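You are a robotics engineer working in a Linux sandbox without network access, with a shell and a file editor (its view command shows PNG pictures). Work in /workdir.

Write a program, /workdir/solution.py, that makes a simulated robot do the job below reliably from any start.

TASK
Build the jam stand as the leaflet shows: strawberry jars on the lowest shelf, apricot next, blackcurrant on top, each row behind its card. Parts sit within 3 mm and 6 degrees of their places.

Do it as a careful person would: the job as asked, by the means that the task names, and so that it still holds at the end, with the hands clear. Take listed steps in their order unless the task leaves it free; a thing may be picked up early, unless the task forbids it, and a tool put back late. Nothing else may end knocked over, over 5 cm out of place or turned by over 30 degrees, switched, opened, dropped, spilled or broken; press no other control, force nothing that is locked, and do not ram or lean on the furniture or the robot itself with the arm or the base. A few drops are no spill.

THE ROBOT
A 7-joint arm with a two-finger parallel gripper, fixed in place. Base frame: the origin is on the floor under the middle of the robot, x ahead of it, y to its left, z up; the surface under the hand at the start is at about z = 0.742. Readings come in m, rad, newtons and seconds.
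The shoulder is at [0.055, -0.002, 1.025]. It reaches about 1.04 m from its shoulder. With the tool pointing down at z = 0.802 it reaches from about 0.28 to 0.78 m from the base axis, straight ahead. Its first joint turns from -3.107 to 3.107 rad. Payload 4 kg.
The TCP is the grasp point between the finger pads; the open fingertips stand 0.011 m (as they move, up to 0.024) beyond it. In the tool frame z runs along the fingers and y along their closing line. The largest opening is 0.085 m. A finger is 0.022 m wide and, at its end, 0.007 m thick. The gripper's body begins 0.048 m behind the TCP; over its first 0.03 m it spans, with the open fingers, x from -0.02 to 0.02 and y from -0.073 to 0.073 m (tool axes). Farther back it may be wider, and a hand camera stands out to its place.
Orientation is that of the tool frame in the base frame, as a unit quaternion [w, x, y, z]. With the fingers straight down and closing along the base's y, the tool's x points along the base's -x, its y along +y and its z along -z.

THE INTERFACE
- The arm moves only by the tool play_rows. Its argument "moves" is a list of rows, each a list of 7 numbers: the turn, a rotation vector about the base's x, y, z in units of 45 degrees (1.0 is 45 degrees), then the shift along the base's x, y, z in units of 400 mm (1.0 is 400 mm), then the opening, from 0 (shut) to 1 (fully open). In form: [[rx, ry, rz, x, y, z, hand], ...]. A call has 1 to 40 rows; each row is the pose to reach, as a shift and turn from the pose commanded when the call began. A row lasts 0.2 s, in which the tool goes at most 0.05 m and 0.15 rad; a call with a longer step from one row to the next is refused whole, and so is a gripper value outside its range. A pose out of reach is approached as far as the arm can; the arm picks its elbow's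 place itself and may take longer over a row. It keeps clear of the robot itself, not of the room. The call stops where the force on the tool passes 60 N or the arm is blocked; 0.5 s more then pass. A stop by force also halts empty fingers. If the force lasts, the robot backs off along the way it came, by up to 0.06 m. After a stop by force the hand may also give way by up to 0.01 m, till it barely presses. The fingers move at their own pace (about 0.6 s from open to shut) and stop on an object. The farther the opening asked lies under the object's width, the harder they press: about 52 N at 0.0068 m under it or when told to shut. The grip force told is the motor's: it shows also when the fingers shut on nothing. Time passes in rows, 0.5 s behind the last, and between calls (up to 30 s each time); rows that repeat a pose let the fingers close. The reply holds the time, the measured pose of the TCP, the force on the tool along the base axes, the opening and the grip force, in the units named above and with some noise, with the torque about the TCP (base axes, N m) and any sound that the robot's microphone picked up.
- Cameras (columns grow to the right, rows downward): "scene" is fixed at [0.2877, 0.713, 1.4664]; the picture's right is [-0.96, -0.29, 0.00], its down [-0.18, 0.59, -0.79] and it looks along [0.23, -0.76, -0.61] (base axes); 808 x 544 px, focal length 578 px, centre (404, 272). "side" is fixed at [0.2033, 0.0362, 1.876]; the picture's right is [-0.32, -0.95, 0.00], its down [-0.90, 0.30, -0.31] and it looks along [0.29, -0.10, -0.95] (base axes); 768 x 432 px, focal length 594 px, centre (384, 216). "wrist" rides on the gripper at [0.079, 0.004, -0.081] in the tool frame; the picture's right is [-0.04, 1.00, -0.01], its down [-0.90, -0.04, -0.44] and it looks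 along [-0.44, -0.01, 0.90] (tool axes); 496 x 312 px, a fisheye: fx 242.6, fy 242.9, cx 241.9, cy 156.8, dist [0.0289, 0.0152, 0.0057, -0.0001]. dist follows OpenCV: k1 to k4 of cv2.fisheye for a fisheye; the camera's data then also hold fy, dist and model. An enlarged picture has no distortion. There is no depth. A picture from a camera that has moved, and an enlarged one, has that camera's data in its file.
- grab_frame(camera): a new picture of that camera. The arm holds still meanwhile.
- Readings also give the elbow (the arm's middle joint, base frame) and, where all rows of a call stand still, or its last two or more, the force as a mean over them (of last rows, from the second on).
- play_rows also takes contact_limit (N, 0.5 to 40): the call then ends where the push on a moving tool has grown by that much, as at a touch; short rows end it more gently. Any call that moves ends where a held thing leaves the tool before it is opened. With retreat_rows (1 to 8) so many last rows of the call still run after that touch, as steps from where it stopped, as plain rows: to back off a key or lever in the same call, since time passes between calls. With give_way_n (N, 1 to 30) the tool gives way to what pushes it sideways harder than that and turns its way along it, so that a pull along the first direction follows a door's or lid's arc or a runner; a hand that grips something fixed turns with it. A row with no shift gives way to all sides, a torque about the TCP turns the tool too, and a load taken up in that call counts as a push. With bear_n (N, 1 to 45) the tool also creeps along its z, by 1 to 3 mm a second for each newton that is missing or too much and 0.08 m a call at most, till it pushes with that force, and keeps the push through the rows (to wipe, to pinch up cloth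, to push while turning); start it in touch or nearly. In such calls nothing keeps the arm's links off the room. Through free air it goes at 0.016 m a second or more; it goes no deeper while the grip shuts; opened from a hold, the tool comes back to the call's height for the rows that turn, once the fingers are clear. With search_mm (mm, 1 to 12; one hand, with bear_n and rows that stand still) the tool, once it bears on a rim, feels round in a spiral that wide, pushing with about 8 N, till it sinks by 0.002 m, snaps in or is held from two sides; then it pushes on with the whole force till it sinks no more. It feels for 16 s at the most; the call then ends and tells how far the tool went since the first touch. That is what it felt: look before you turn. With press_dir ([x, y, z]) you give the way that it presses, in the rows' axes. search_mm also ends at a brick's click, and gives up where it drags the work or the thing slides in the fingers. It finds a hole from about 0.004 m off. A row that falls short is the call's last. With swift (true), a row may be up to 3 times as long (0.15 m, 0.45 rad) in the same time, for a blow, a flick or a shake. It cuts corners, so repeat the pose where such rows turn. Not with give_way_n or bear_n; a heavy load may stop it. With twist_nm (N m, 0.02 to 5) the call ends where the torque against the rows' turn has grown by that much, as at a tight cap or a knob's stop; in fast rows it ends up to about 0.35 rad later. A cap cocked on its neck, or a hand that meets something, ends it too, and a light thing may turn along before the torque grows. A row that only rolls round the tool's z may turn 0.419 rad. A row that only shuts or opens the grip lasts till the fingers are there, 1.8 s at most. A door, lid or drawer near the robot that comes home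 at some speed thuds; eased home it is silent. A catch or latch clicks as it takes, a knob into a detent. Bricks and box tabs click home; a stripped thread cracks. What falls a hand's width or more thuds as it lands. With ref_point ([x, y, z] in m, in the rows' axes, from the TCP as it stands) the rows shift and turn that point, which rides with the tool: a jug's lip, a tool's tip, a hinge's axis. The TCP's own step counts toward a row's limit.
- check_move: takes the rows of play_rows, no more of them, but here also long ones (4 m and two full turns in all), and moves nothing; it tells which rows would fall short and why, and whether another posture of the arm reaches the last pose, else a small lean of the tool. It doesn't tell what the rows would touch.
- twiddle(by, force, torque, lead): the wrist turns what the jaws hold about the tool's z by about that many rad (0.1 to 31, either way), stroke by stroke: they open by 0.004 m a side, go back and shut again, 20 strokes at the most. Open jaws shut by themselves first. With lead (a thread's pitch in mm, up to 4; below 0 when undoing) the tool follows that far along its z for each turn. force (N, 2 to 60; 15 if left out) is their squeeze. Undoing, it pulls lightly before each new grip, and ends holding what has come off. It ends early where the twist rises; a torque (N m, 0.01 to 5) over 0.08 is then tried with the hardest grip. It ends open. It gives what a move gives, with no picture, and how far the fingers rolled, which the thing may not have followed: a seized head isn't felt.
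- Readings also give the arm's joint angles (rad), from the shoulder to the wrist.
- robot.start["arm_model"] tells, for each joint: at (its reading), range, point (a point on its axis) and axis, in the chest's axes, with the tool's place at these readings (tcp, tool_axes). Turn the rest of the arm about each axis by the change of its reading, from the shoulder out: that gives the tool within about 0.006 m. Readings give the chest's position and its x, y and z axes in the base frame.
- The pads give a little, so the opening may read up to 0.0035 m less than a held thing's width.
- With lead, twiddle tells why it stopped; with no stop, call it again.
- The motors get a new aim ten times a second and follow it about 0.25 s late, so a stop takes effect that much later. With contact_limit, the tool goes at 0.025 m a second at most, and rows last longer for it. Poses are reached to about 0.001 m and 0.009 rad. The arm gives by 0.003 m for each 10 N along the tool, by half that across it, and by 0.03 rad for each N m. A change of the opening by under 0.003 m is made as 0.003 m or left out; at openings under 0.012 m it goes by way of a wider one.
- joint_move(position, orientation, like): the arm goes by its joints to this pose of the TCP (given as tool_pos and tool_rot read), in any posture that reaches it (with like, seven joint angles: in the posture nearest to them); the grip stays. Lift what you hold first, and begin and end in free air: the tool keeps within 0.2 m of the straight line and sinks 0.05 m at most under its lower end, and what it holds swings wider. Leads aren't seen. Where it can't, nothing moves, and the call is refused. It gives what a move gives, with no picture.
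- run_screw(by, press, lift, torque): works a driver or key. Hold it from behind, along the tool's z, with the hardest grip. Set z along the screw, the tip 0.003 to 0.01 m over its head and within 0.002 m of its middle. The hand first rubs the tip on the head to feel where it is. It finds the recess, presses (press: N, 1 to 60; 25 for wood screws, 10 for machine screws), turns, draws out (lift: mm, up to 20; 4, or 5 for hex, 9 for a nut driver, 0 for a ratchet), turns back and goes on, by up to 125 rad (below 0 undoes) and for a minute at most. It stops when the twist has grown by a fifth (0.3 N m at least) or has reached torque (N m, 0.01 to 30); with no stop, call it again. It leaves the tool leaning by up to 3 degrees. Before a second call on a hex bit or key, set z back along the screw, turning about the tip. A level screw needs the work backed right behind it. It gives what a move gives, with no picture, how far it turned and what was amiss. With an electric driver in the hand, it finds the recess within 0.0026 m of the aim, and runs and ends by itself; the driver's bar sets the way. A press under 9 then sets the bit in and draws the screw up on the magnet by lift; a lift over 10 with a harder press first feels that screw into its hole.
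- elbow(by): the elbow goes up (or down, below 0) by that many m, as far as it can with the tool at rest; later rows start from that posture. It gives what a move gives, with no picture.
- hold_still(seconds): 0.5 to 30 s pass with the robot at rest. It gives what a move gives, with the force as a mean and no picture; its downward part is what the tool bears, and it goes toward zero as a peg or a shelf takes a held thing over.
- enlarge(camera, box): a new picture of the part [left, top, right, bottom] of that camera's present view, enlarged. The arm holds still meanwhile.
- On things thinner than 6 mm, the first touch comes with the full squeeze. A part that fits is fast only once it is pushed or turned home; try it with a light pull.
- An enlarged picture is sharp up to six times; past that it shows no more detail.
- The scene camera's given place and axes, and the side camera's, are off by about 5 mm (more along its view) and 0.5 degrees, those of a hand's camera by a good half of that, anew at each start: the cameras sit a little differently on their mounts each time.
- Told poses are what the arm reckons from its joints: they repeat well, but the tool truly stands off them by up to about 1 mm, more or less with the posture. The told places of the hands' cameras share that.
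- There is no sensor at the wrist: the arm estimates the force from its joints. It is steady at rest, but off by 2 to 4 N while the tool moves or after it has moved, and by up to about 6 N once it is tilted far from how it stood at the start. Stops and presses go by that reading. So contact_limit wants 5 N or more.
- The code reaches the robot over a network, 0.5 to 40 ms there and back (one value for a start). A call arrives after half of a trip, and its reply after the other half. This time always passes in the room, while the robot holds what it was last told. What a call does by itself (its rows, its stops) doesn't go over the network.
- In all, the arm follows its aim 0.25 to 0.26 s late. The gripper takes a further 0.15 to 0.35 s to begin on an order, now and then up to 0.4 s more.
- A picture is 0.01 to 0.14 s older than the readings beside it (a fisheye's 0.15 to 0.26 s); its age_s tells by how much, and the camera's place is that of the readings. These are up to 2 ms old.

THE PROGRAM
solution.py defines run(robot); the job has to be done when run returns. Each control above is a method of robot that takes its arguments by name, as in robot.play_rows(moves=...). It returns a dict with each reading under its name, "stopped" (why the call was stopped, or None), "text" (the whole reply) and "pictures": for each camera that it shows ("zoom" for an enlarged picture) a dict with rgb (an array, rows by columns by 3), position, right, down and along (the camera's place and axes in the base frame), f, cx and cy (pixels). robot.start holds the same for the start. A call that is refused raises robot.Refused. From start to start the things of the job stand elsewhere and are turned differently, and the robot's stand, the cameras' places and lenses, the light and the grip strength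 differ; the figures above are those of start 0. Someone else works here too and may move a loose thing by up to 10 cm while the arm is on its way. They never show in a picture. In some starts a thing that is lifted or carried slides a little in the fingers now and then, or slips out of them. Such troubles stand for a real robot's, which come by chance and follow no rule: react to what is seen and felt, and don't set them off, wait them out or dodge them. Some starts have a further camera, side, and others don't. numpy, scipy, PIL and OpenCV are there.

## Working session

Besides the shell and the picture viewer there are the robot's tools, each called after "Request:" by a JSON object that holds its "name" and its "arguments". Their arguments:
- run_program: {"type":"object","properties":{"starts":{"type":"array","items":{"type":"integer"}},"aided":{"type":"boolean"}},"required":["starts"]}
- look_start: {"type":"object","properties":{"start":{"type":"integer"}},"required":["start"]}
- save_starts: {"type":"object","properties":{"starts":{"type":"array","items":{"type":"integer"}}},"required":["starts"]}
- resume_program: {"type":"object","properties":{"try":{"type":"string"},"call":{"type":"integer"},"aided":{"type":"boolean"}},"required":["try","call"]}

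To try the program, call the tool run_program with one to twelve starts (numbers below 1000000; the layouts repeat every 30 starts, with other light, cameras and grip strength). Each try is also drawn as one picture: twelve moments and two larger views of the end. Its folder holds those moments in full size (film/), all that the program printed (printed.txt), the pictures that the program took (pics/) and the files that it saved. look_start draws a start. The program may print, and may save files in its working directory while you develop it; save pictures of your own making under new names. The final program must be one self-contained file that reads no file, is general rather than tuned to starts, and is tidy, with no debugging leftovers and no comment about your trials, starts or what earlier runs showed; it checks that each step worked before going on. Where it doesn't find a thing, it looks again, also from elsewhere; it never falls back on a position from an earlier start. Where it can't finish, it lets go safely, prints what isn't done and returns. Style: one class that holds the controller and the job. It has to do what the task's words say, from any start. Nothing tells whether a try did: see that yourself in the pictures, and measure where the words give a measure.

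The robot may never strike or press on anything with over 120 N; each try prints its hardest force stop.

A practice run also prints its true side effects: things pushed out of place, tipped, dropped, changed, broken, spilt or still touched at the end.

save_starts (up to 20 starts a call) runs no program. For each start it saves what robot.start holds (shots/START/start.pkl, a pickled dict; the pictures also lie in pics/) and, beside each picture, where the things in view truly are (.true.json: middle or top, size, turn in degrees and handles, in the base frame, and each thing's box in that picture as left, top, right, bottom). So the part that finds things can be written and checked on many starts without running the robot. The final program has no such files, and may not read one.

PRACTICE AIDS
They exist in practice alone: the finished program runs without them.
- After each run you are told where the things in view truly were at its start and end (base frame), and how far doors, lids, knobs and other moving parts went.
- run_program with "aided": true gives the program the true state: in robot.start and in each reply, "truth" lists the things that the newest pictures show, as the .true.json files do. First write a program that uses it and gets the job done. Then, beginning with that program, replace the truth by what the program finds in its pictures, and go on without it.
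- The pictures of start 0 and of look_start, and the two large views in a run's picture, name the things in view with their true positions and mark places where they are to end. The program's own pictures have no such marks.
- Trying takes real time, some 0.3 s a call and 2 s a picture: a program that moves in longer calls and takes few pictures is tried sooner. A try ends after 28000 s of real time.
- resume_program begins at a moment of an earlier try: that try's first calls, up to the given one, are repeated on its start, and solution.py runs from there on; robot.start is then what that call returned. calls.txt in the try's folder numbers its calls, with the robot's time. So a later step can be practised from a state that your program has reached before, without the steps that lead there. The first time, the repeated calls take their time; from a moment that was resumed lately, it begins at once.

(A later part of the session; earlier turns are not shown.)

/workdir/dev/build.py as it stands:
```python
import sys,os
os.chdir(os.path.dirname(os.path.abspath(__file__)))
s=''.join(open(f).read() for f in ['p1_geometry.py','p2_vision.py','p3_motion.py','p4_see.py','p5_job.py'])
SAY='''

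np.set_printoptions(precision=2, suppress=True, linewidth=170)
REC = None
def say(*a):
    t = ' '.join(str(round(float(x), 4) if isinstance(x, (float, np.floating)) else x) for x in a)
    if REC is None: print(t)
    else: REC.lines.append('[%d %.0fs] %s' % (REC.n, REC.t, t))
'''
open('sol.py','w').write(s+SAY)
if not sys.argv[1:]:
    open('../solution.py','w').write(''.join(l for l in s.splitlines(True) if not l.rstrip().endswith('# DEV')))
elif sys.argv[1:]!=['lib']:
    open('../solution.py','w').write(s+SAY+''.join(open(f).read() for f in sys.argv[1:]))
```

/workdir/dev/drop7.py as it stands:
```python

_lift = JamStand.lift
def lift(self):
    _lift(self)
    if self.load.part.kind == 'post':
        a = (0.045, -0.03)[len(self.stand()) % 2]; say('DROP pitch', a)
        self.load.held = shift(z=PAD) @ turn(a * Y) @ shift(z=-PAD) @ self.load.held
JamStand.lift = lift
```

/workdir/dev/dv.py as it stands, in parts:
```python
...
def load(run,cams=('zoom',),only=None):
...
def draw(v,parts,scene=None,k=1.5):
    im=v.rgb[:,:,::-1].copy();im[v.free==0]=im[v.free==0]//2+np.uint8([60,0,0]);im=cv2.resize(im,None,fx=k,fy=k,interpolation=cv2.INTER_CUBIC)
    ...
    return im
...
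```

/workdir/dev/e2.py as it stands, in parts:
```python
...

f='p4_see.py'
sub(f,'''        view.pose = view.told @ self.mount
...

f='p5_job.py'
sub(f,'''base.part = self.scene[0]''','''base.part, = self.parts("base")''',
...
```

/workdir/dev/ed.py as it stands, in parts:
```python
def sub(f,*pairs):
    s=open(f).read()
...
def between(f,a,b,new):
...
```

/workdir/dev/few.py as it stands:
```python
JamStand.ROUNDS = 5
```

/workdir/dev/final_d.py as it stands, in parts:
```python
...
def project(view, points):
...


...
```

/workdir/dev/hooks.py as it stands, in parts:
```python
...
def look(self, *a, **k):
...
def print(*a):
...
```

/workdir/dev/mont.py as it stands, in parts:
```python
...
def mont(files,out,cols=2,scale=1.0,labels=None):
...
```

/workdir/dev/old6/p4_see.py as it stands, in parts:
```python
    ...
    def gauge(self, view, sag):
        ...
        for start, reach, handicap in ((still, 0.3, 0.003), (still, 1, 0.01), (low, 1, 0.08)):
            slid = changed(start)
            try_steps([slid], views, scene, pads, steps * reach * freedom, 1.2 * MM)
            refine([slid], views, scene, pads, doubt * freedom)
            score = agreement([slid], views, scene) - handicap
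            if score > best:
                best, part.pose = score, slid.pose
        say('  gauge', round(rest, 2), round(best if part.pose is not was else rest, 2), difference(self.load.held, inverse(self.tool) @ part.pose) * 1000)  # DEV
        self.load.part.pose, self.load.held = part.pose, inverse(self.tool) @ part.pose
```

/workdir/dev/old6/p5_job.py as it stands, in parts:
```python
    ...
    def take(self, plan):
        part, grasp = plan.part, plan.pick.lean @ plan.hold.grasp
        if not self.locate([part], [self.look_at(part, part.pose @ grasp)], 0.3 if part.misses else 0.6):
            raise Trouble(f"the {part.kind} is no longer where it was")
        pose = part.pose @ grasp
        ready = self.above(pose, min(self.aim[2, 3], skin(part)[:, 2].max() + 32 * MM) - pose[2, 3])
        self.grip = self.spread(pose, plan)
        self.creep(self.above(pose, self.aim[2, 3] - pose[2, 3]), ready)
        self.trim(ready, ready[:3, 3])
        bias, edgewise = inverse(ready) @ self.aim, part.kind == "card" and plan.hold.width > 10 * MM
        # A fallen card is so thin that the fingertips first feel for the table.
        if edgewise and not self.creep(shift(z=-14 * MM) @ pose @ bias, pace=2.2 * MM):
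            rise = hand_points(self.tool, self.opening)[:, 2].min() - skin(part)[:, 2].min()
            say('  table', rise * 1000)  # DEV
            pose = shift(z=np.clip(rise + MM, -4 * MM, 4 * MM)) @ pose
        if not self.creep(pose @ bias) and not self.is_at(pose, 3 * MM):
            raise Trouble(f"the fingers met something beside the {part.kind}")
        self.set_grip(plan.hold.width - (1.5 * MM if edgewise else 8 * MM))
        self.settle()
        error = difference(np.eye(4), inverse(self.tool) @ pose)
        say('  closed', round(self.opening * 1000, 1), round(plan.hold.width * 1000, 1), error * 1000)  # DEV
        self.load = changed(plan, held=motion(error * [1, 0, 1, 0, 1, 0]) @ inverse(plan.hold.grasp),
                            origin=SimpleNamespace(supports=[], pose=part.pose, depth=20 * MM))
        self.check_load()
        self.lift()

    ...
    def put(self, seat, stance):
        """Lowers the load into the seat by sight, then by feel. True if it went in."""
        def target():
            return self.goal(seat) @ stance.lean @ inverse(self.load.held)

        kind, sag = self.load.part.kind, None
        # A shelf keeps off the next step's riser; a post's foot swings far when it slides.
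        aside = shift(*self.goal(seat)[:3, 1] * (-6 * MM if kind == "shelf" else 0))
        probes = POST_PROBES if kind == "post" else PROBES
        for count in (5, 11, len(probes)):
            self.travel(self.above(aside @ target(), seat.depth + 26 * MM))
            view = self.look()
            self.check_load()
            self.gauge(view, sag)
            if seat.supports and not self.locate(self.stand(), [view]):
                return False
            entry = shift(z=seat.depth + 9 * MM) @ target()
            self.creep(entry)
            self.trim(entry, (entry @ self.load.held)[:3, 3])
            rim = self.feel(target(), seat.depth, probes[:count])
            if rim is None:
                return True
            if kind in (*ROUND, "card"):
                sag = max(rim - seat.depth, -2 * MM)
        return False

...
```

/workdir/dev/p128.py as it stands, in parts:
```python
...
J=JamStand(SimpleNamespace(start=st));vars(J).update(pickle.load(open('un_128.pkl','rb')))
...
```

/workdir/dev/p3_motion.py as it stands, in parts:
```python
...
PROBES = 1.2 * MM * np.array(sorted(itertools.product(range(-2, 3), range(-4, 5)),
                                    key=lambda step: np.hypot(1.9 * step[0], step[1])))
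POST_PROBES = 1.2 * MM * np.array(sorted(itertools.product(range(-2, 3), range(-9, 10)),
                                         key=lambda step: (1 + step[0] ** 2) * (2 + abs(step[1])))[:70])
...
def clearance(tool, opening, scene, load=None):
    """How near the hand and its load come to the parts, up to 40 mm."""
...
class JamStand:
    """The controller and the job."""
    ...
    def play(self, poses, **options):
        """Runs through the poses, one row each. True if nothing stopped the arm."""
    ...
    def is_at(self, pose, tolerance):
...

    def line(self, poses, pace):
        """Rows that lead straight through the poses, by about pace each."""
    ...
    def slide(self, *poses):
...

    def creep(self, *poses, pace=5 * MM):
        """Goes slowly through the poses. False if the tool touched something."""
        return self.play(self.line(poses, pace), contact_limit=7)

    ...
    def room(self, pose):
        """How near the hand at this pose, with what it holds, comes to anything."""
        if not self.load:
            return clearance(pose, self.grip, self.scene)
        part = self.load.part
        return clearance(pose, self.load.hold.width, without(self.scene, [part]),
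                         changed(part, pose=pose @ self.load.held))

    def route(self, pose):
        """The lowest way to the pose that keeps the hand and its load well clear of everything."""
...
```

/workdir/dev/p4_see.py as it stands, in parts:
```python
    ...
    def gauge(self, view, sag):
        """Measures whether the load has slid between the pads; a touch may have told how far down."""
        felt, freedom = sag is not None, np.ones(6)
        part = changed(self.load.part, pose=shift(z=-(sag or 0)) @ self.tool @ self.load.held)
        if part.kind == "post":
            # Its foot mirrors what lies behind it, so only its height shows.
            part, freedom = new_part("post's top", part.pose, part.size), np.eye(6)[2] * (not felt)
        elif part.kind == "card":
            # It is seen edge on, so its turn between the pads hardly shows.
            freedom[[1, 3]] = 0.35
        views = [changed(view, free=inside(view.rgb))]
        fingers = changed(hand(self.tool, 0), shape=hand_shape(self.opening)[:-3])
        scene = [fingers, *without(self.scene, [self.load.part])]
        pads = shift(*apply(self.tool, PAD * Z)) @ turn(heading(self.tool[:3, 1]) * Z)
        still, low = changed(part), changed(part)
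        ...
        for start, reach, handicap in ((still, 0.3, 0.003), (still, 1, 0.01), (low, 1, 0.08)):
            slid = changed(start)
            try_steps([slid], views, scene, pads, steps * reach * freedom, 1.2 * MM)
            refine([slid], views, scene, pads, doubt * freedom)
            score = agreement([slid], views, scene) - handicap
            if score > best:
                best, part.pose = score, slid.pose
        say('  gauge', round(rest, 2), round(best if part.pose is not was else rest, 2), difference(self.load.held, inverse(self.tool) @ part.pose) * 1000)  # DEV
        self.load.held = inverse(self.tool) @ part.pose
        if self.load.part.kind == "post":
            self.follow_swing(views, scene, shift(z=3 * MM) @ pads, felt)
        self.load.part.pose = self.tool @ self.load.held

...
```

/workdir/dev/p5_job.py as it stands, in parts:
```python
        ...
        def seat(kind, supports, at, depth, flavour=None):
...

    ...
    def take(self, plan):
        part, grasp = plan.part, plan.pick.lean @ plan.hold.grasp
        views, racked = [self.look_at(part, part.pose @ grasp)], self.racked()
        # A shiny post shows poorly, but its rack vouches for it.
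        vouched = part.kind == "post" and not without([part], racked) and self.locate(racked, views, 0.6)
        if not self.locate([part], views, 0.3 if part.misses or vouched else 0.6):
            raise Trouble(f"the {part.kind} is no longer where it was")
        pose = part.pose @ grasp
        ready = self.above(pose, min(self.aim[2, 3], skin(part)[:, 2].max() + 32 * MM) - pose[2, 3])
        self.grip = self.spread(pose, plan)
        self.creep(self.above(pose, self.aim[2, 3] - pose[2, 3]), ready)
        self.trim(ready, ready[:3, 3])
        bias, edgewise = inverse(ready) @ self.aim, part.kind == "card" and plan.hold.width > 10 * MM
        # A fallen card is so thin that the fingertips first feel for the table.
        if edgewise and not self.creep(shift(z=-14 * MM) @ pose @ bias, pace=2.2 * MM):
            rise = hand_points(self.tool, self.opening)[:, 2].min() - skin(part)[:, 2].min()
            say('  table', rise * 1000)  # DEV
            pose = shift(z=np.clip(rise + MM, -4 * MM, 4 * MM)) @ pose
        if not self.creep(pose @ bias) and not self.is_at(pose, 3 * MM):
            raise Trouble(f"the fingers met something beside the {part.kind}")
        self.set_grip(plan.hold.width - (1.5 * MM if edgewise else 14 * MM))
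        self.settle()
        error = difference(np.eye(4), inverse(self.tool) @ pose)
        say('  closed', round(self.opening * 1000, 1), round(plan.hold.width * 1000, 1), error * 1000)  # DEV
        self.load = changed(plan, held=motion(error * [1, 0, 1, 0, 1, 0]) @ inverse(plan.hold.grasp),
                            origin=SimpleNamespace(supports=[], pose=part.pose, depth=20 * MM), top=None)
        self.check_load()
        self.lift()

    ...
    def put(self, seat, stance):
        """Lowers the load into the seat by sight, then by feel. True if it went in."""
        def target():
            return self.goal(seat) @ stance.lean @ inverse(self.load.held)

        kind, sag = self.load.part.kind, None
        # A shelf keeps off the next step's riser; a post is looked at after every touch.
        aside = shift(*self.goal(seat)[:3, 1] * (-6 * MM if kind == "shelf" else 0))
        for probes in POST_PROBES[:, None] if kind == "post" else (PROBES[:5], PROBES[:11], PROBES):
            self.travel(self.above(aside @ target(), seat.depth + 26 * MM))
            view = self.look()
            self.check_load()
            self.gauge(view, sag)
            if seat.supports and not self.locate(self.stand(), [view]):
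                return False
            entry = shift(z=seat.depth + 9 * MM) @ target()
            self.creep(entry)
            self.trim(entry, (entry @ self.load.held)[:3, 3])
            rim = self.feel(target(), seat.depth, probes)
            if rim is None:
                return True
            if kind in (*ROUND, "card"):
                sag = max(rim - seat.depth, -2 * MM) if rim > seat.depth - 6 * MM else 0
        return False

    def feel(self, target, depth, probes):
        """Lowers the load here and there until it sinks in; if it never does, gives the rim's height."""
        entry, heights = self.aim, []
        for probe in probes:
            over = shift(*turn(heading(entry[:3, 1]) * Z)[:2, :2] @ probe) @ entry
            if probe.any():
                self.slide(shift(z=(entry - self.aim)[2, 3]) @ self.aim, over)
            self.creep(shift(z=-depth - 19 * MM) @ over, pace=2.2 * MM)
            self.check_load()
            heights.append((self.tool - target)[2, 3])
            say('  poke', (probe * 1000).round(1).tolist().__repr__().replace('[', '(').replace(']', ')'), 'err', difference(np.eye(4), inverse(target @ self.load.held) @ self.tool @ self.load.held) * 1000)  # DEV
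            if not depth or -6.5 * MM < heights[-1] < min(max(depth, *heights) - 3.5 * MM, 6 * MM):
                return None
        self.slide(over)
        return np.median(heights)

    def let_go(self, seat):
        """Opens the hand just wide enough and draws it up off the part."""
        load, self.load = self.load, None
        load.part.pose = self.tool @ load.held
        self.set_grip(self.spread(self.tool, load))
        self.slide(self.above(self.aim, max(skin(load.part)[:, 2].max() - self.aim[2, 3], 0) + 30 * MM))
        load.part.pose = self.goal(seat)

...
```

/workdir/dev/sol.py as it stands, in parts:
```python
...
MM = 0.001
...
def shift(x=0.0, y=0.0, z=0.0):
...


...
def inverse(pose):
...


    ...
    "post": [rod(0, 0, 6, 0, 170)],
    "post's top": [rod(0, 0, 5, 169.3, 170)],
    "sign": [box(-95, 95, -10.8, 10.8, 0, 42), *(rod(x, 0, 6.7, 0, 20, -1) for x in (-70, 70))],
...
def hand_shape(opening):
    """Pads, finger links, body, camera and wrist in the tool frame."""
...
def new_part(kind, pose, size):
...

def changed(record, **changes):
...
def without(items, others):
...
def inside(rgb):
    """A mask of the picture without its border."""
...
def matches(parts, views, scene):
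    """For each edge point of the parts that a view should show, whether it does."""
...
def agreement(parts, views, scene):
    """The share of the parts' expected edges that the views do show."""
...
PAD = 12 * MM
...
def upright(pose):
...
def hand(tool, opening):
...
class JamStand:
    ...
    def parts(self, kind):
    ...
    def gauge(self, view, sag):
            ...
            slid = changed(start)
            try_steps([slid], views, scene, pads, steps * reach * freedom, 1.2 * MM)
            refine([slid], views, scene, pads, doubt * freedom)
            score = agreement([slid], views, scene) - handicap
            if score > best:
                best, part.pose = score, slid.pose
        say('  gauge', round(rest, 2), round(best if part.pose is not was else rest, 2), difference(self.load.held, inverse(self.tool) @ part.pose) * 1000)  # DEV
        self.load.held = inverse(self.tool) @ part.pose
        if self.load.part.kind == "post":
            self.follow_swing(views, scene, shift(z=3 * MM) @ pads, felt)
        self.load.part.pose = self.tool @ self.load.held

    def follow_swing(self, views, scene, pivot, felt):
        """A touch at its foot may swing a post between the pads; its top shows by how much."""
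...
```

View /workdir/dev/a.png

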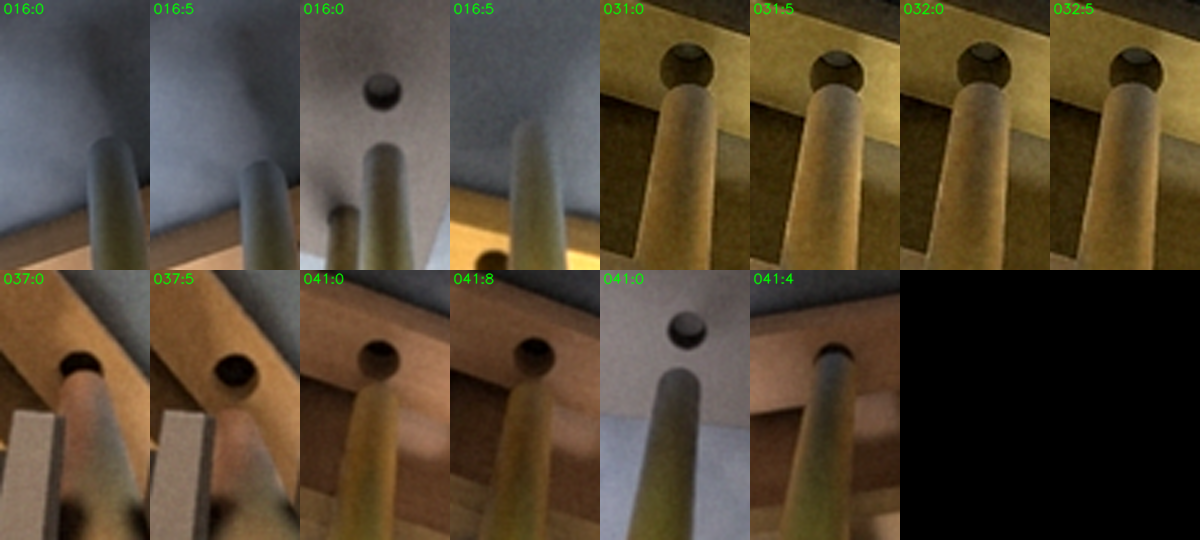

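```bash
cd /workdir/dev; export OMP_NUM_THREADS=1 OPENBLAS_NUM_THREADS=1; cat > mc4.py <<'E'
import numpy as np,itertools
r=np.random.default_rng(0);N=20000
e=np.c_[r.normal(0,1,N)*np.where(r.random(N)<.9,.55,1.2),r.normal(0,1,N)*np.where(r.random(N)<.8,.8,3)]
d=np.where(r.random(N)<.45,0,r.uniform(.3,1.8,N))*np.where(r.random(N)<.9,-1,1)
nz=r.normal(0,1,(80,N,2))*[.4,.55];rw=np.cumsum(r.normal(0,.3,(80,N))*abs(d),0)
def hit(k,p): return np.hypot(e[:,0]+p[0]+nz[k,:,0],e[:,1]+p[1]+d*k+(rw[k] if k else 0)+nz[k,:,1])<1.45
def ev(n,P):
    m=np.ones(N,bool);o=[]
    for k,p in enumerate(P): m&=~hit(k,p);o.append(m.mean()*100)
    print(n,len(P),[round(o[k],1) for k in (0,2,4,9,15,23,31,39) if k<len(o)],round(o[-1],2))
old=1.2*np.array(sorted(itertools.product(range(-1,2),range(-9,10)),key=lambda s:(1+1.9*abs(s[0]))*(1+abs(s[1]))))
ev('old',np.r_[old[:5],old[:11],old])
m=np.ones(N,bool);G=[];C=list(itertools.product((-2,-1,0,1,2),np.arange(-14,14.1,1)))
for k in range(32):
    p=max(C,key=lambda p:(hit(k,p)&m).sum());G.append(p);m&=~hit(k,p)
print([(a,int(b)) for a,b in G]);ev('greedy',G)
for n,P in dict(
 a=[(0,y) for y in (0,2,4,7,10,-2,0,-4,-6)]+[(x,y) for y in (0,2,-2,4,-4) for x in (1.5,-1.5)],
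 b=[(0,y) for y in (0,2,-1,4,6,8,10,12,-3,-5,-7)]+[(x,y) for y in (0,2,-2,4,-4) for x in (1.5,-1.5)],
 ).items(): ev(n,P)
E
python3 mc4.py
```

```text
old 73 [np.float64(32.6), np.float64(16.2), np.float64(13.8), np.float64(12.3), np.float64(9.5), np.float64(9.4), np.float64(9.1), np.float64(8.9)] 8.85
[(0, 0), (0, 0), (0, 3), (0, -1), (0, 2), (0, -3), (0, 11), (0, 9), (0, 6), (1, 0), (-2, 0), (0, -5), (0, 5), (-1, -2), (-1, 1), (2, -1), (0, -7), (1, 12), (-1, 7), (1, 2), (0, -3), (2, 9), (-2, 11), (-2, -1), (2, 1), (-1, 3), (0, 8), (1, -3), (0, -9), (2, 4), (-2, -4), (1, -4)]
greedy 32 [np.float64(32.6), np.float64(16.1), np.float64(10.6), np.float64(6.1), np.float64(4.3), np.float64(3.6), np.float64(3.4)] 3.36
a 19 [np.float64(32.6), np.float64(21.4), np.float64(20.0), np.float64(10.5), np.float64(8.9)] 8.67
b 21 [np.float64(32.6), np.float64(15.8), np.float64(12.6), np.float64(9.6), np.float64(6.7)] 6.3
```

```bash
cd /workdir/dev; sed -n '/    def play(/,/    def creep/p;/    def trim/,/^$/p' p3_motion.py; cat > drop8.py <<'E'

def feel(self, target, depth, probes):
    entry = shift(y=0.014 * np.sign(-0.12 - self.aim[1, 3])) @ self.aim; high = shift(z=0.017) @ entry
    def shot(n):
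        self.slide(high); self.look(); say('SHOT', n); self.creep(entry)
    def h(): return round((self.tool - target)[2, 3] * 1000, 1)
    shot('start')
    for name in ('pos2', 'pos3', 'slow', 'pos4', 'now'):
        for i in range(5):
            if name == 'slow': self.play(self.line([shift(z=-0.007) @ entry], 0.002) + [shift(z=-0.007 - 0.0006 * k) @ entry for k in range(1, 20)], contact_limit=5)
            elif name == 'now': self.creep(shift(z=-depth - 19 * MM) @ entry, pace=2.2 * MM)
            else: self.creep(shift(z=-0.009 - int(name[3]) * MM) @ entry, pace=2.2 * MM)
            say(' ', name, h(), round(depth * 1000, 1), np.array(self.force), REC.log[-1][2].get('grasp_force'))
            self.slide(entry)
        shot(name)
    raise KeyboardInterrupt2()
class KeyboardInterrupt2(Exception): pass
JamStand.feel = feel
E
python3 build.py hooks.py res131.py few.py drop8.py
```

```text
    def play(self, poses, **options):
        """Runs through the poses, one row each. True if nothing stopped the arm."""
        for first in range(0, len(poses), 40):
            batch = poses[first:first + 40]
            steps = [difference(self.aim, pose) for pose in batch]
            rows = [np.r_[s[3:] / (np.pi / 4), s[:3] / 0.4, self.grip / FULL_OPENING].tolist()
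                    for s in steps]
            self.read(self.robot.play_rows(moves=rows, **options))
            if self.stopped or not self.is_at(batch[-1], 4 * MM):
                say('  stop', (self.stopped or '')[:60], difference(batch[-1], self.tool) * 1000)  # DEV
                way = self.line(batch, 0.2 * MM) if "row's line" in (self.stopped or "") else [self.tool]
                self.aim = min(way, key=lambda pose: np.linalg.norm((pose - self.tool)[:3, 3]))
                return False
            self.aim = batch[-1]
        return True

    def is_at(self, pose, tolerance):
        return abs(difference(pose, self.tool) * np.repeat([1, 0.1], 3)).max() < tolerance

    def line(self, poses, pace):
        """Rows that lead straight through the poses, by about pace each."""
        rows = []
        for start, end in itertools.pairwise([self.aim, *poses]):
            step = difference(start, end)
            count = int(max(np.linalg.norm(step[:3]) / pace, np.linalg.norm(step[3:]) / 0.1)) + 1
            rows += [nudged(start, step * (k + 1) / count) for k in range(count)]
        return rows

    def slide(self, *poses):
        return self.play(self.line(poses, 14 * MM))

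    def creep(self, *poses, pace=5 * MM):
    def trim(self, pose, point):
        """Takes out the tool's error at a point, as far as the arm's 1 mm and half-degree steps can."""
        lever, steps = apply(inverse(pose), point), np.repeat([MM, np.radians(0.5)], 3)
        for _ in range(2):
            self.settle()
            error = difference(np.eye(4), inverse(self.tool) @ pose)
            spin = np.fix(error / steps + 0.35 * np.sign(error))[3:] * steps[3:]
            move = (error[:3] + np.cross(error[3:] - spin, lever)) / MM
            say('  trim', error / steps, move)  # DEV
            if abs(move * [1, 1, 0.5]).max() < 0.65 and not spin.any():
                break
            self.creep(self.aim @ motion(np.r_[np.rint(move) * MM, spin]))
```

Request:
{"name": "resume_program", "arguments": {"try": "036_start131", "call": 375}}

```text
start 131: the program ran to its end; ended at 776 s after 120 calls; force stops 0; side effects: js post0 is still touched; picture: runs/045_start131/film.png
truly, at the start (base frame, m): jam stand base middle [0.501, -0.12, 0.76], turned -88.0 degrees; stepped side middle [0.303, -0.119, 0.796], turned 180.0 degrees; sign post middle [0.632, -0.296, 0.84], turned -5.0 degrees; stepped side middle [0.352, -0.12, 0.796], turned 178.0 degrees; sign post middle [0.616, -0.348, 0.84], turned -27.0 degrees; jar shelf middle [0.301, 0.149, 0.75], turned -86.0 degrees; flavour card middle [0.553, -0.466, 0.769], turned 72.0 degrees; strawberry jam jar middle [0.484, -0.32, 0.764], turned -93.0 degrees; strawberry jam jar middle [0.413, -0.298, 0.764], turned -84.0 degrees; strawberry jam jar middle [0.297, -0.355, 0.764], turned -47.0 degrees; jar shelf middle [0.402, 0.179, 0.75], turned -88.0 degrees; flavour card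 middle [0.609, -0.447, 0.769], turned 72.0 degrees; apricot jam jar middle [0.39, -0.371, 0.764], turned -64.0 degrees; apricot jam jar middle [0.499, -0.443, 0.764], turned -122.0 degrees; apricot jam jar middle [0.413, -0.457, 0.764], turned -55.0 degrees; jar shelf middle [0.485, 0.178, 0.75], turned -87.0 degrees
truly, at the end (base frame, m): jam stand base middle [0.501, -0.12, 0.76], turned -88.0 degrees; stepped side middle [0.496, -0.231, 0.804], turned -88.0 degrees; sign post middle [0.604, -0.055, 0.879], turned 91.0 degrees; stepped side middle [0.489, -0.008, 0.804], turned -88.0 degrees; sign post middle [0.615, -0.348, 0.84], turned -27.0 degrees; jar shelf middle [0.428, -0.121, 0.791], turned -88.0 degrees; flavour card middle [0.404, -0.122, 0.803], turned 92.0 degrees; strawberry jam jar middle [0.433, -0.053, 0.811], turned -25.0 degrees; strawberry jam jar middle [0.437, -0.188, 0.811], turned -3.0 degrees; strawberry jam jar middle [0.435, -0.121, 0.811], turned -72.0 degrees; jar shelf middle [0.558, -0.118, 0.852], turned -88.0 degrees; flavour card middle [0.468, -0.121, 0.833], turned 92.0 degrees; apricot jam jar middle [0.497, -0.052, 0.841], turned -27.0 degrees; apricot jam jar middle [0.501, -0.187, 0.841], turned -90.0 degrees; apricot jam jar middle [0.499, -0.119, 0.841], turned -25.0 degrees; jar shelf middle [0.493, -0.12, 0.821], turned -88.0 degrees
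~~~~~~~~~~~~~^^
  File "solution.py", line 1617, in run
    if self.build():
       ~~~~~~~~~~^^
  File "solution.py", line 1611, in build
    self.carry_out(plan)
    ~~~~~~~~~~~~~~^^^^^^
  File "solution.py", line 1552, in carry_out
    if not self.put(seat, plan.put):
           ~~~~~~~~^^^^^^^^^^^^^^^^
  File "solution.py", line 1515, in put
    rim = self.feel(target(), seat.depth, probes)
  File "solution.py", line 1697, in feel
    raise KeyboardInterrupt2()
<run_path>.KeyboardInterrupt2

real 230 cpu 26
```

```bash
cd /workdir/dev; export OMP_NUM_THREADS=1 OPENBLAS_NUM_THREADS=1; cp final_d.py ../solution.py; grep -A400 "SHOT start" ../runs/043_start131/trace.txt | grep -v "stop " | cut -d' ' -f3- | tr -s ' ' | tr '\n' ';'; cat > pk2.py <<'E'
from dv import *
run=sys.argv[1]
S=[(int(l[1:].split()[0]),l.split()[-1]) for l in open(f'../runs/{run}/trace.txt') if 'SHOT' in l]
V,_=load('../runs/'+run,only=[n for n,_ in S]);ims=[]
q=project(V[0],(V[0].tool[:3,3]-.145*Z)[None])[0].astype(int)
for v in V: ims.append(cv2.convertScaleAbs(np.vstack([v.rgb[q[1]-30:q[1]+30,q[0]-25:q[0]+25,::-1],v.rgb[int(sys.argv[2]):int(sys.argv[2])+50,q[0]-40:q[0]+10,::-1]]),alpha=1.5))
mont(ims,'a.png',8,4,[s for _,s in S])
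E
python3 pk2.py 043_start131 350
```

```text
grep: ../runs/043_start131/trace.txt: No such file or directory
Traceback (most recent call last):
  File "/workdir/dev/pk2.py", line 3, in <module>
    S=[(int(l[1:].split()[0]),l.split()[-1]) for l in open(f'../runs/{run}/trace.txt') if 'SHOT' in l]
                                                      ~~~~^^^^^^^^^^^^^^^^^^^^^^^^^^^^
FileNotFoundError: [Errno 2] No such file or directory: '../runs/043_start131/trace.txt'
```

View /workdir/dev/a.png

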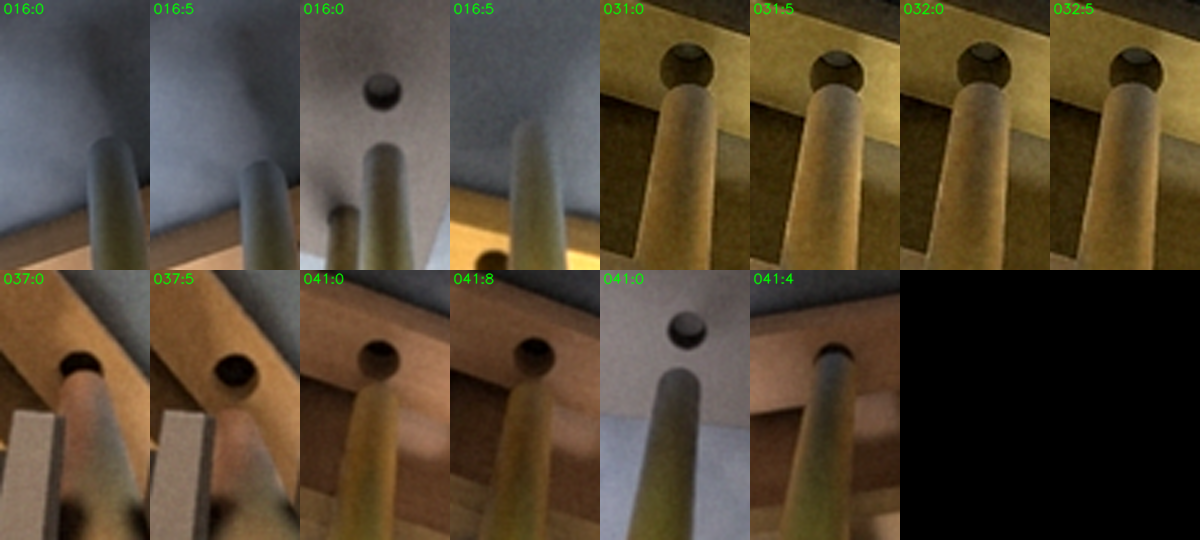

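```bash
cd /workdir/dev; export OMP_NUM_THREADS=1 OPENBLAS_NUM_THREADS=1; grep -A400 "SHOT start" ../runs/045_start131/trace.txt | grep -v "stop " | cut -d' ' -f3- | tr -s ' ' | tr '\n' ';'; python3 pk2.py 045_start131 350
```

```text
SHOT start; pos2 25.8 25.9 [0.3 0.3 1.1] 28.5; pos2 25.9 25.9 [0.8 0.4 0.4] 28.9; pos2 25.8 25.9 [-0.1 0.8 2.2] 28.0; pos2 26.0 25.9 [-0.6 1. 1.3] 29.2; pos2 25.9 25.9 [-0.9 0. 2.3] 28.6;SHOT pos2; pos3 25.8 25.9 [0. 0.3 2.6] 28.7; pos3 25.8 25.9 [-0.9 0.7 3.1] 29.1; pos3 25.8 25.9 [-0.6 0.7 3.5] 29.4; pos3 25.8 25.9 [-1.3 0.1 3.9] 28.7; pos3 26.0 25.9 [-1.8 1.8 2.8] 28.9;SHOT pos3; slow 26.0 25.9 [ 1.1 -0.3 0.5] 28.7; slow 25.8 25.9 [0.5 0.3 0.9] 28.9; slow 25.8 25.9 [-0.7 0.3 -0.5] 28.8; slow 25.8 25.9 [ 0.6 -0.4 0.4] 28.9; slow 25.5 25.9 [-0.7 0.6 0. ] 28.4;SHOT slow; pos4 25.9 25.9 [-1.3 0.6 2.4] 28.9; pos4 25.8 25.9 [-1.1 -0.1 3.6] 28.7; pos4 25.8 25.9 [-0.5 0.2 3.5] 28.8; pos4 25.7 25.9 [ 1. -0.5 1. ] 28.7; pos4 25.7 25.9 [-0.6 -0.1 0.3] 29.1;SHOT pos4; now 25.6 25.9 [-0.7 0.5 0. ] 28.3; now 25.5 25.9 [0.2 0.9 0.9] 28.9; now 25.7 25.9 [0.6 1.4 0.5] 28.5; now 25.7 25.9 [-0.1 0.8 -0.2] 28.9; now 25.6 25.9 [ 0.2 0.2 -0.6] 28.2;SHOT now;
```

View /workdir/dev/a.png

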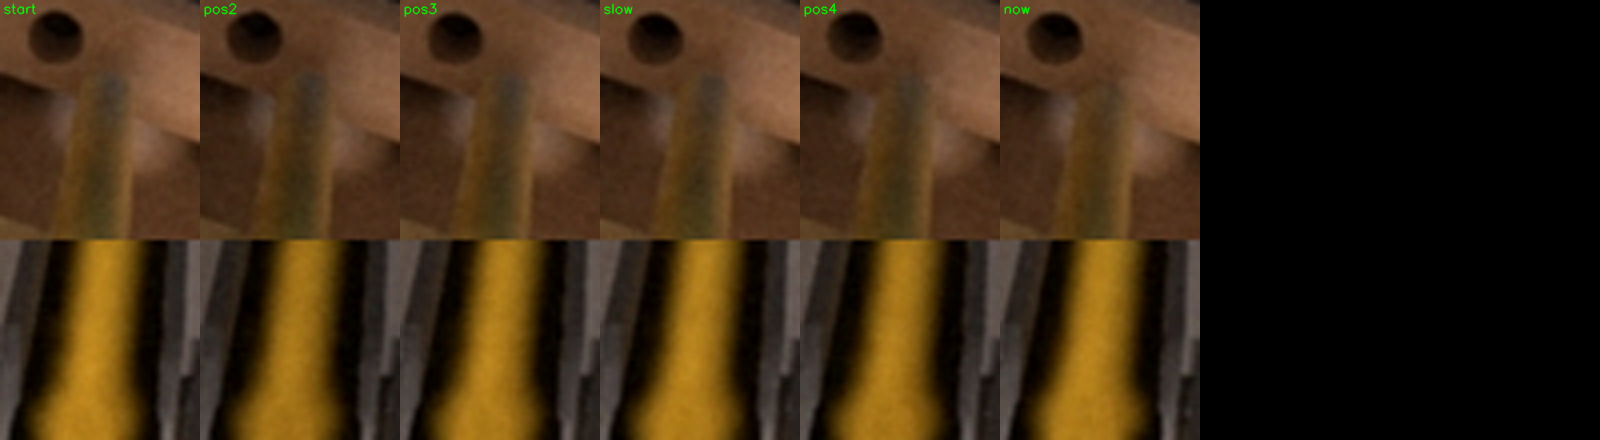

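```bash
cd /workdir/dev; export OMP_NUM_THREADS=1 OPENBLAS_NUM_THREADS=1; cat ed.py; python3 - <<'E'
from p128 import *
post=min(J.parts('post'),key=lambda p:abs(p.pose[1,3]+.355));v=V(62)
tool0=v.tool.copy();tool0[2,3]=post.pose[2,3]+.1315+PAD
held=inverse(tool0)@post.pose;held[:2,3]=0
views=[changed(v,free=inside(v.rgb))];fingers=changed(hand(v.tool,0),shape=hand_shape(.012)[:-3]);scene=[fingers,*without(J.scene,[post])]
o=[];ims=[]
for d in range(0,50,2):
    top=new_part("post's top",shift(z=-d*MM)@v.tool@held,post.size);o.append((d,round(float(agreement([top],views,scene)),2),len(matches([top],views,scene))))
    if d in(20,36,38,40): ims.append(draw(views[0],[top],scene,k=4)[1120:1460,900:1140])
print(o);mont(ims,'a.png',4)
E
```

```text
def sub(f,*pairs):
    s=open(f).read()
    for a,b in zip(pairs[::2],pairs[1::2]):
        assert s.count(a)==1,(f,s.count(a),a)
        s=s.replace(a,b)
    open(f,'w').write(s)
def between(f,a,b,new):
    s=open(f).read();i=s.index(a);j=s.index(b,i+1) if b else len(s)
    open(f,'w').write(s[:i]+new+s[j:])
[(0, 0.34, 23), (2, 0.33, 23), (4, 0.23, 23), (6, 0.43, 23), (8, 0.39, 23), (10, 0.38, 22), (12, 0.44, 22), (14, 0.36, 22), (16, 0.52, 22), (18, 0.58, 22), (20, 0.64, 22), (22, 0.48, 22), (24, 0.55, 22), (26, 0.39, 22), (28, 0.38, 22), (30, 0.29, 22), (32, 0.35, 22), (34, 0.43, 22), (36, 0.37, 22), (38, 0.54, 22), (40, 0.41, 22), (42, 0.13, 22), (44, 0.12, 22), (46, 0.14, 22), (48, 0.27, 22)]
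```

View /workdir/dev/a.png

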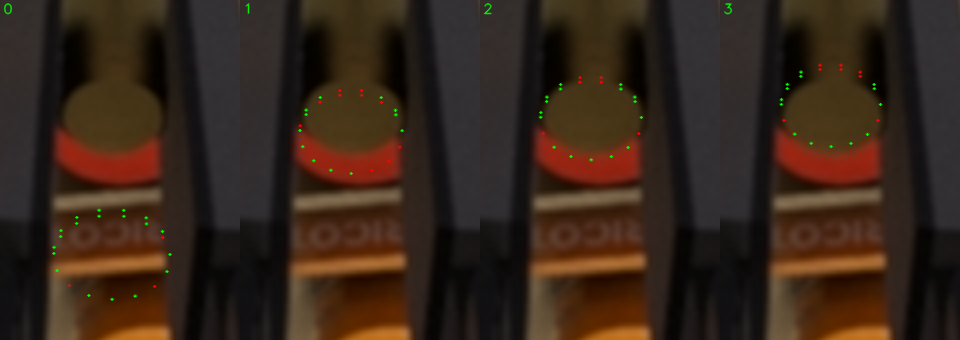

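```bash
cd /workdir/dev; export OMP_NUM_THREADS=1 OPENBLAS_NUM_THREADS=1; python3 - <<'E'
from ed import *
sub('p4_see.py','np.eye(6)[2] * (not felt)','np.eye(6)[2]')
between('p4_see.py','        self.load.held = inverse(self.tool) @ part.pose\n        if self.load.part.kind == "post"',None,
 '        self.load.part.pose, self.load.held = part.pose, inverse(self.tool) @ part.pose\n')
sub('p3_motion.py','''    def creep(self, *poses, pace=5 * MM):''','''    def creep(self, *poses, pace=5 * MM, force=7):''',
 'contact_limit=7)','contact_limit=force)',
 '''        part = self.load.part
        return clearance(pose, self.load.hold.width, without(self.scene, [part]),
                         changed(part, pose=pose @ self.load.held))''',
 '''        part = self.load.part
        # A post can slide far down between the pads unseen.
        slack = shift(z=-25 * MM if part.kind == "post" else 0)
        return clearance(pose, self.load.hold.width, without(self.scene, [part]),
                         changed(part, pose=slack @ pose @ self.load.held))''')
sub('p5_job.py',', depth=20 * MM), top=None)',', depth=20 * MM))',
 '''        # A shelf keeps off the next step's riser; a post is looked at after every touch.
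''','''        # A shelf keeps off the next step's riser; a post's foot swings far when it slides.
''',
 '''        for probes in POST_PROBES[:, None] if kind == "post" else (PROBES[:5], PROBES[:11], PROBES):
''','''        probes = POST_PROBES if kind == "post" else PROBES
        for count in (5, 11, len(probes)):
''',
 'seat.depth, probes)','seat.depth, probes[:count])',
 ' if rim > seat.depth - 6 * MM else 0','',
 '''            self.creep(shift(z=-depth - 19 * MM) @ over, pace=2.2 * MM)
''','''            self.sink(over, entry, depth + 19 * MM)
''',
 '''    def let_go(self, seat):''','''    def sink(self, over, entry, way):
        """Goes down till the load bears. A post meets the rim softly, or it would swing between the pads."""
        past_rim = shift(z=-15 * MM)
        if self.load.part.kind != "post":
            self.creep(shift(z=-way) @ over, pace=2.2 * MM)
        elif self.creep(past_rim @ over, pace=0.6 * MM, force=5.5) and self.is_at(self.aim, 1.8 * MM):
            self.creep(past_rim @ entry, shift(z=-way) @ entry, pace=2.2 * MM)

    def let_go(self, seat):''')
E
diff old6/p4_see.py p4_see.py; sed -n '/    def put/,/    def let_go/p' p5_job.py; sed -n '/    def read/,/    def polar/p' p3_motion.py; grep -h -B1 "pos[234] " ../runs/045_start131/trace.txt | grep stop | head -5
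```

```text
210a211,216
>     def racked(self):
>         """The rack with the parts that stand in it."""
>         racks = self.parts("rack")
>         return racks + [part for part, rack in itertools.product(without(self.scene, racks), racks)
>                         if upright(part.pose) and distance(rack, part.pose[None, :3, 3]) < 0]
> 
241,244c247
<         stand, racked = self.stand(), self.parts("rack")
<         racked += [part for part in without(self.scene, racked)
<                    if racked and upright(part.pose) and distance(racked[0], part.pose[None, :3, 3]) < 0]
<         for group in (stand, racked):
---
>         for group in (self.stand(), self.racked()):
    def put(self, seat, stance):
        """Lowers the load into the seat by sight, then by feel. True if it went in."""
        def target():
            return self.goal(seat) @ stance.lean @ inverse(self.load.held)

        kind, sag = self.load.part.kind, None
        # A shelf keeps off the next step's riser; a post's foot swings far when it slides.
        aside = shift(*self.goal(seat)[:3, 1] * (-6 * MM if kind == "shelf" else 0))
        probes = POST_PROBES if kind == "post" else PROBES
        for count in (5, 11, len(probes)):
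            self.travel(self.above(aside @ target(), seat.depth + 26 * MM))
            view = self.look()
            self.check_load()
            self.gauge(view, sag)
            if seat.supports and not self.locate(self.stand(), [view]):
                return False
            entry = shift(z=seat.depth + 9 * MM) @ target()
            self.creep(entry)
            self.trim(entry, (entry @ self.load.held)[:3, 3])
            rim = self.feel(target(), seat.depth, probes[:count])
            if rim is None:
                return True
            if kind in (*ROUND, "card"):
                sag = max(rim - seat.depth, -2 * MM)
        return False

    def feel(self, target, depth, probes):
        """Lowers the load here and there until it sinks in; if it never does, gives the rim's height."""
        entry, heights = self.aim, []
        for probe in probes:
            over = shift(*turn(heading(entry[:3, 1]) * Z)[:2, :2] @ probe) @ entry
            if probe.any():
                self.slide(shift(z=(entry - self.aim)[2, 3]) @ self.aim, over)
            self.sink(over, entry, depth + 19 * MM)
            self.check_load()
            heights.append((self.tool - target)[2, 3])
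            say('  poke', (probe * 1000).round(1).tolist().__repr__().replace('[', '(').replace(']', ')'), 'err', difference(np.eye(4), inverse(target @ self.load.held) @ self.tool @ self.load.held) * 1000)  # DEV
            if not depth or -6.5 * MM < heights[-1] < min(max(depth, *heights) - 3.5 * MM, 6 * MM):
                return None
        self.slide(over)
        return np.median(heights)

    def sink(self, over, entry, way):
        """Goes down till the load bears. A post meets the rim softly, or it would swing between the pads."""
        past_rim = shift(z=-15 * MM)
        if self.load.part.kind != "post":
            self.creep(shift(z=-way) @ over, pace=2.2 * MM)
        elif self.creep(past_rim @ over, pace=0.6 * MM, force=5.5) and self.is_at(self.aim, 1.8 * MM):
            self.creep(past_rim @ entry, shift(z=-way) @ entry, pace=2.2 * MM)

    def let_go(self, seat):
    def read(self, reply):
        w, x, y, z = reply["tool_rot"]
        self.tool = motion(np.r_[reply["tool_pos"], Rotation.from_quat([x, y, z, w]).as_rotvec()])
        self.opening = reply["grip_width"]
        self.joints = np.array(reply["joint angles"])
        self.force = np.array(reply["contact_force"])
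        self.stopped = reply["stopped"]

    def play(self, poses, **options):
        """Runs through the poses, one row each. True if nothing stopped the arm."""
        for first in range(0, len(poses), 40):
            batch = poses[first:first + 40]
            steps = [difference(self.aim, pose) for pose in batch]
            rows = [np.r_[s[3:] / (np.pi / 4), s[:3] / 0.4, self.grip / FULL_OPENING].tolist()
                    for s in steps]
            self.read(self.robot.play_rows(moves=rows, **options))
            if self.stopped or not self.is_at(batch[-1], 4 * MM):
                say('  stop', (self.stopped or '')[:60], difference(batch[-1], self.tool) * 1000)  # DEV
                way = self.line(batch, 0.2 * MM) if "row's line" in (self.stopped or "") else [self.tool]
                self.aim = min(way, key=lambda pose: np.linalg.norm((pose - self.tool)[:3, 3]))
                return False
            self.aim = batch[-1]
        return True

    def is_at(self, pose, tolerance):
        return abs(difference(pose, self.tool) * np.repeat([1, 0.1], 3)).max() < tolerance

    def line(self, poses, pace):
        """Rows that lead straight through the poses, by about pace each."""
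        rows = []
        for start, end in itertools.pairwise([self.aim, *poses]):
            step = difference(start, end)
            count = int(max(np.linalg.norm(step[:3]) / pace, np.linalg.norm(step[3:]) / 0.1)) + 1
            rows += [nudged(start, step * (k + 1) / count) for k in range(count)]
        return rows

    def slide(self, *poses):
        return self.play(self.line(poses, 14 * MM))

    def creep(self, *poses, pace=5 * MM, force=7):
        """Goes slowly through the poses. False if the tool touched something."""
        return self.play(self.line(poses, pace), contact_limit=force)

        self.grip = float(np.clip(opening, 0, FULL_OPENING))
        self.play([self.aim])

    def settle(self):
        self.read(self.robot.hold_still(seconds=0.5))

    def trim(self, pose, point):
        """Takes out the tool's error at a point, as far as the arm's 1 mm and half-degree steps can."""
        lever, steps = apply(inverse(pose), point), np.repeat([MM, np.radians(0.5)], 3)
        for _ in range(2):
            self.settle()
            error = difference(np.eye(4), inverse(self.tool) @ pose)
            spin = np.fix(error / steps + 0.35 * np.sign(error))[3:] * steps[3:]
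            move = (error[:3] + np.cross(error[3:] - spin, lever)) / MM
            say('  trim', error / steps, move)  # DEV
            if abs(move * [1, 1, 0.5]).max() < 0.65 and not spin.any():
                break
            self.creep(self.aim @ motion(np.r_[np.rint(move) * MM, spin]))

    def posture(self, pose):
        """The arm at this pose with its elbow up: stretch, wrist bend and roll."""
        upper, fore, hand = self.links
        wrist = pose[:3, 3] - hand * pose[:3, 2] - self.shoulder
        stretch = np.linalg.norm(wrist)
        dip = np.arccos(np.clip((fore ** 2 + stretch ** 2 - upper ** 2) / (2 * fore * stretch), -1, 1))
        hinge = unit(np.cross(Z, wrist))
        bend = swing(turn(hinge * dip)[:3, :3] @ unit(wrist), pose[:3, 2])
        return SimpleNamespace(stretch=stretch, radius=np.hypot(*wrist[:2]), bend=np.linalg.norm(bend),
                               droop=bend @ hinge, roll=np.arctan2(bend @ pose[:3, 0], -bend @ pose[:3, 1]))

    def strain(self, pose):
        """0 for an easy pose, 1 at the end of the arm's reach."""
        arm = self.posture(pose)
        return max(0, (arm.stretch - 0.69) / 0.04, (0.27 - arm.stretch) / 0.025, (0.2 - arm.radius) / 0.04,
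                   (arm.bend - 1.75) / 0.2, (0.45 - arm.bend) / 0.25, (0.3 - arm.droop) / 0.25,
                   (abs(arm.roll) - 2.45) / 0.35)

    def polar(self, pose):
[99 751s]   stop stopped in row 6: the force on the tool changed by as much a [-0.51 -0.39  2.71  2.46 -5.11  0.72]
[101 754s]   stop stopped in row 6: the force on the tool changed by as much a [ 0.19 -0.39  2.71  2.46 -5.11  0.72]
```

```bash
cd /workdir/dev; export OMP_NUM_THREADS=1 OPENBLAS_NUM_THREADS=1; python3 - <<'E'
from ed import *
sub('p5_job.py','''            self.sink(over, entry, depth + 19 * MM)
''','''            if self.load.part.kind == "post":
                self.ease_in(over, entry, bottom)
            else:
                self.creep(bottom @ over, pace=2.2 * MM)
''','''        entry, heights = self.aim, []
''','''        entry, bottom, heights = self.aim, shift(z=-depth - 19 * MM), []
''')
between('p5_job.py','    def sink(self','    def let_go(self','''    def ease_in(self, over, entry, bottom):
        """Meets the rim softly, lest the post swing between the pads; once in the hole, it is set upright."""
        past_rim = shift(z=-15 * MM)
        self.creep(past_rim @ over, pace=0.5 * MM, force=5.5)
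        if (self.tool - past_rim @ over)[2, 3] < 2.5 * MM:
            self.creep(past_rim @ entry, bottom @ entry, pace=2.2 * MM)

''')
sub('drop7.py','(0.045, -0.03)','(0.06, -0.045)')
E
python3 build.py hooks.py res124.py few.py drop7.py
```

```text
(no output)
```

Request:
{"name": "resume_program", "arguments": {"try": "036_start124", "call": 433}}

```text
start 124: the program ran to its end; ended at 1720 s after 357 calls; force stops 0; side effects: none; picture: runs/046_start124/film.png
truly, at the start (base frame, m): jam stand base middle [0.52, 0.514, 0.752], turned -104.0 degrees; stepped side middle [0.311, 0.328, 0.788], turned -141.0 degrees; sign post middle [0.617, 0.344, 0.831], turned 137.0 degrees; stepped side middle [0.293, 0.237, 0.788], turned -135.0 degrees; sign post middle [0.662, 0.315, 0.831], turned -156.0 degrees; jar shelf middle [0.021, 0.421, 0.742], turned -40.0 degrees; flavour card middle [0.701, 0.262, 0.762], turned 147.0 degrees; strawberry jam jar middle [0.46, 0.156, 0.756], turned -24.0 degrees; strawberry jam jar middle [0.585, 0.001, 0.756], turned -16.0 degrees; strawberry jam jar middle [0.613, 0.228, 0.756], turned -34.0 degrees; jar shelf middle [0.096, 0.488, 0.742], turned -41.0 degrees; flavour card middle [0.756, 0.283, 0.762], turned 147.0 degrees; apricot jam jar middle [0.408, 0.116, 0.756], turned -47.0 degrees; apricot jam jar middle [0.481, 0.086, 0.756], turned -56.0 degrees; apricot jam jar middle [0.639, 0.066, 0.756], turned -33.0 degrees; jar shelf middle [0.251, 0.501, 0.742], turned 144.0 degrees
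truly, at the end (base frame, m): jam stand base middle [0.521, 0.513, 0.752], turned -105.0 degrees; stepped side middle [0.541, 0.623, 0.796], turned -105.0 degrees; sign post middle [0.642, 0.559, 0.835], turned 131.0 degrees; stepped side middle [0.484, 0.409, 0.796], turned -105.0 degrees; sign post middle [0.604, 0.413, 0.835], turned -139.0 degrees; jar shelf middle [0.449, 0.532, 0.783], turned -105.0 degrees; flavour card middle [0.426, 0.538, 0.795], turned -105.0 degrees; strawberry jam jar middle [0.438, 0.466, 0.802], turned -20.0 degrees; strawberry jam jar middle [0.455, 0.531, 0.802], turned 39.0 degrees; strawberry jam jar middle [0.472, 0.595, 0.802], turned 11.0 degrees; jar shelf middle [0.512, 0.516, 0.813], turned -105.0 degrees; flavour card middle [0.488, 0.522, 0.825], turned -105.0 degrees; apricot jam jar middle [0.5, 0.45, 0.833], turned -17.0 degrees; apricot jam jar middle [0.517, 0.514, 0.833], turned -20.0 degrees; apricot jam jar middle [0.534, 0.578, 0.833], turned 12.0 degrees; jar shelf middle [0.574, 0.5, 0.843], turned -105.0 degrees
The jam stand is built.
real 1251 cpu 37
```

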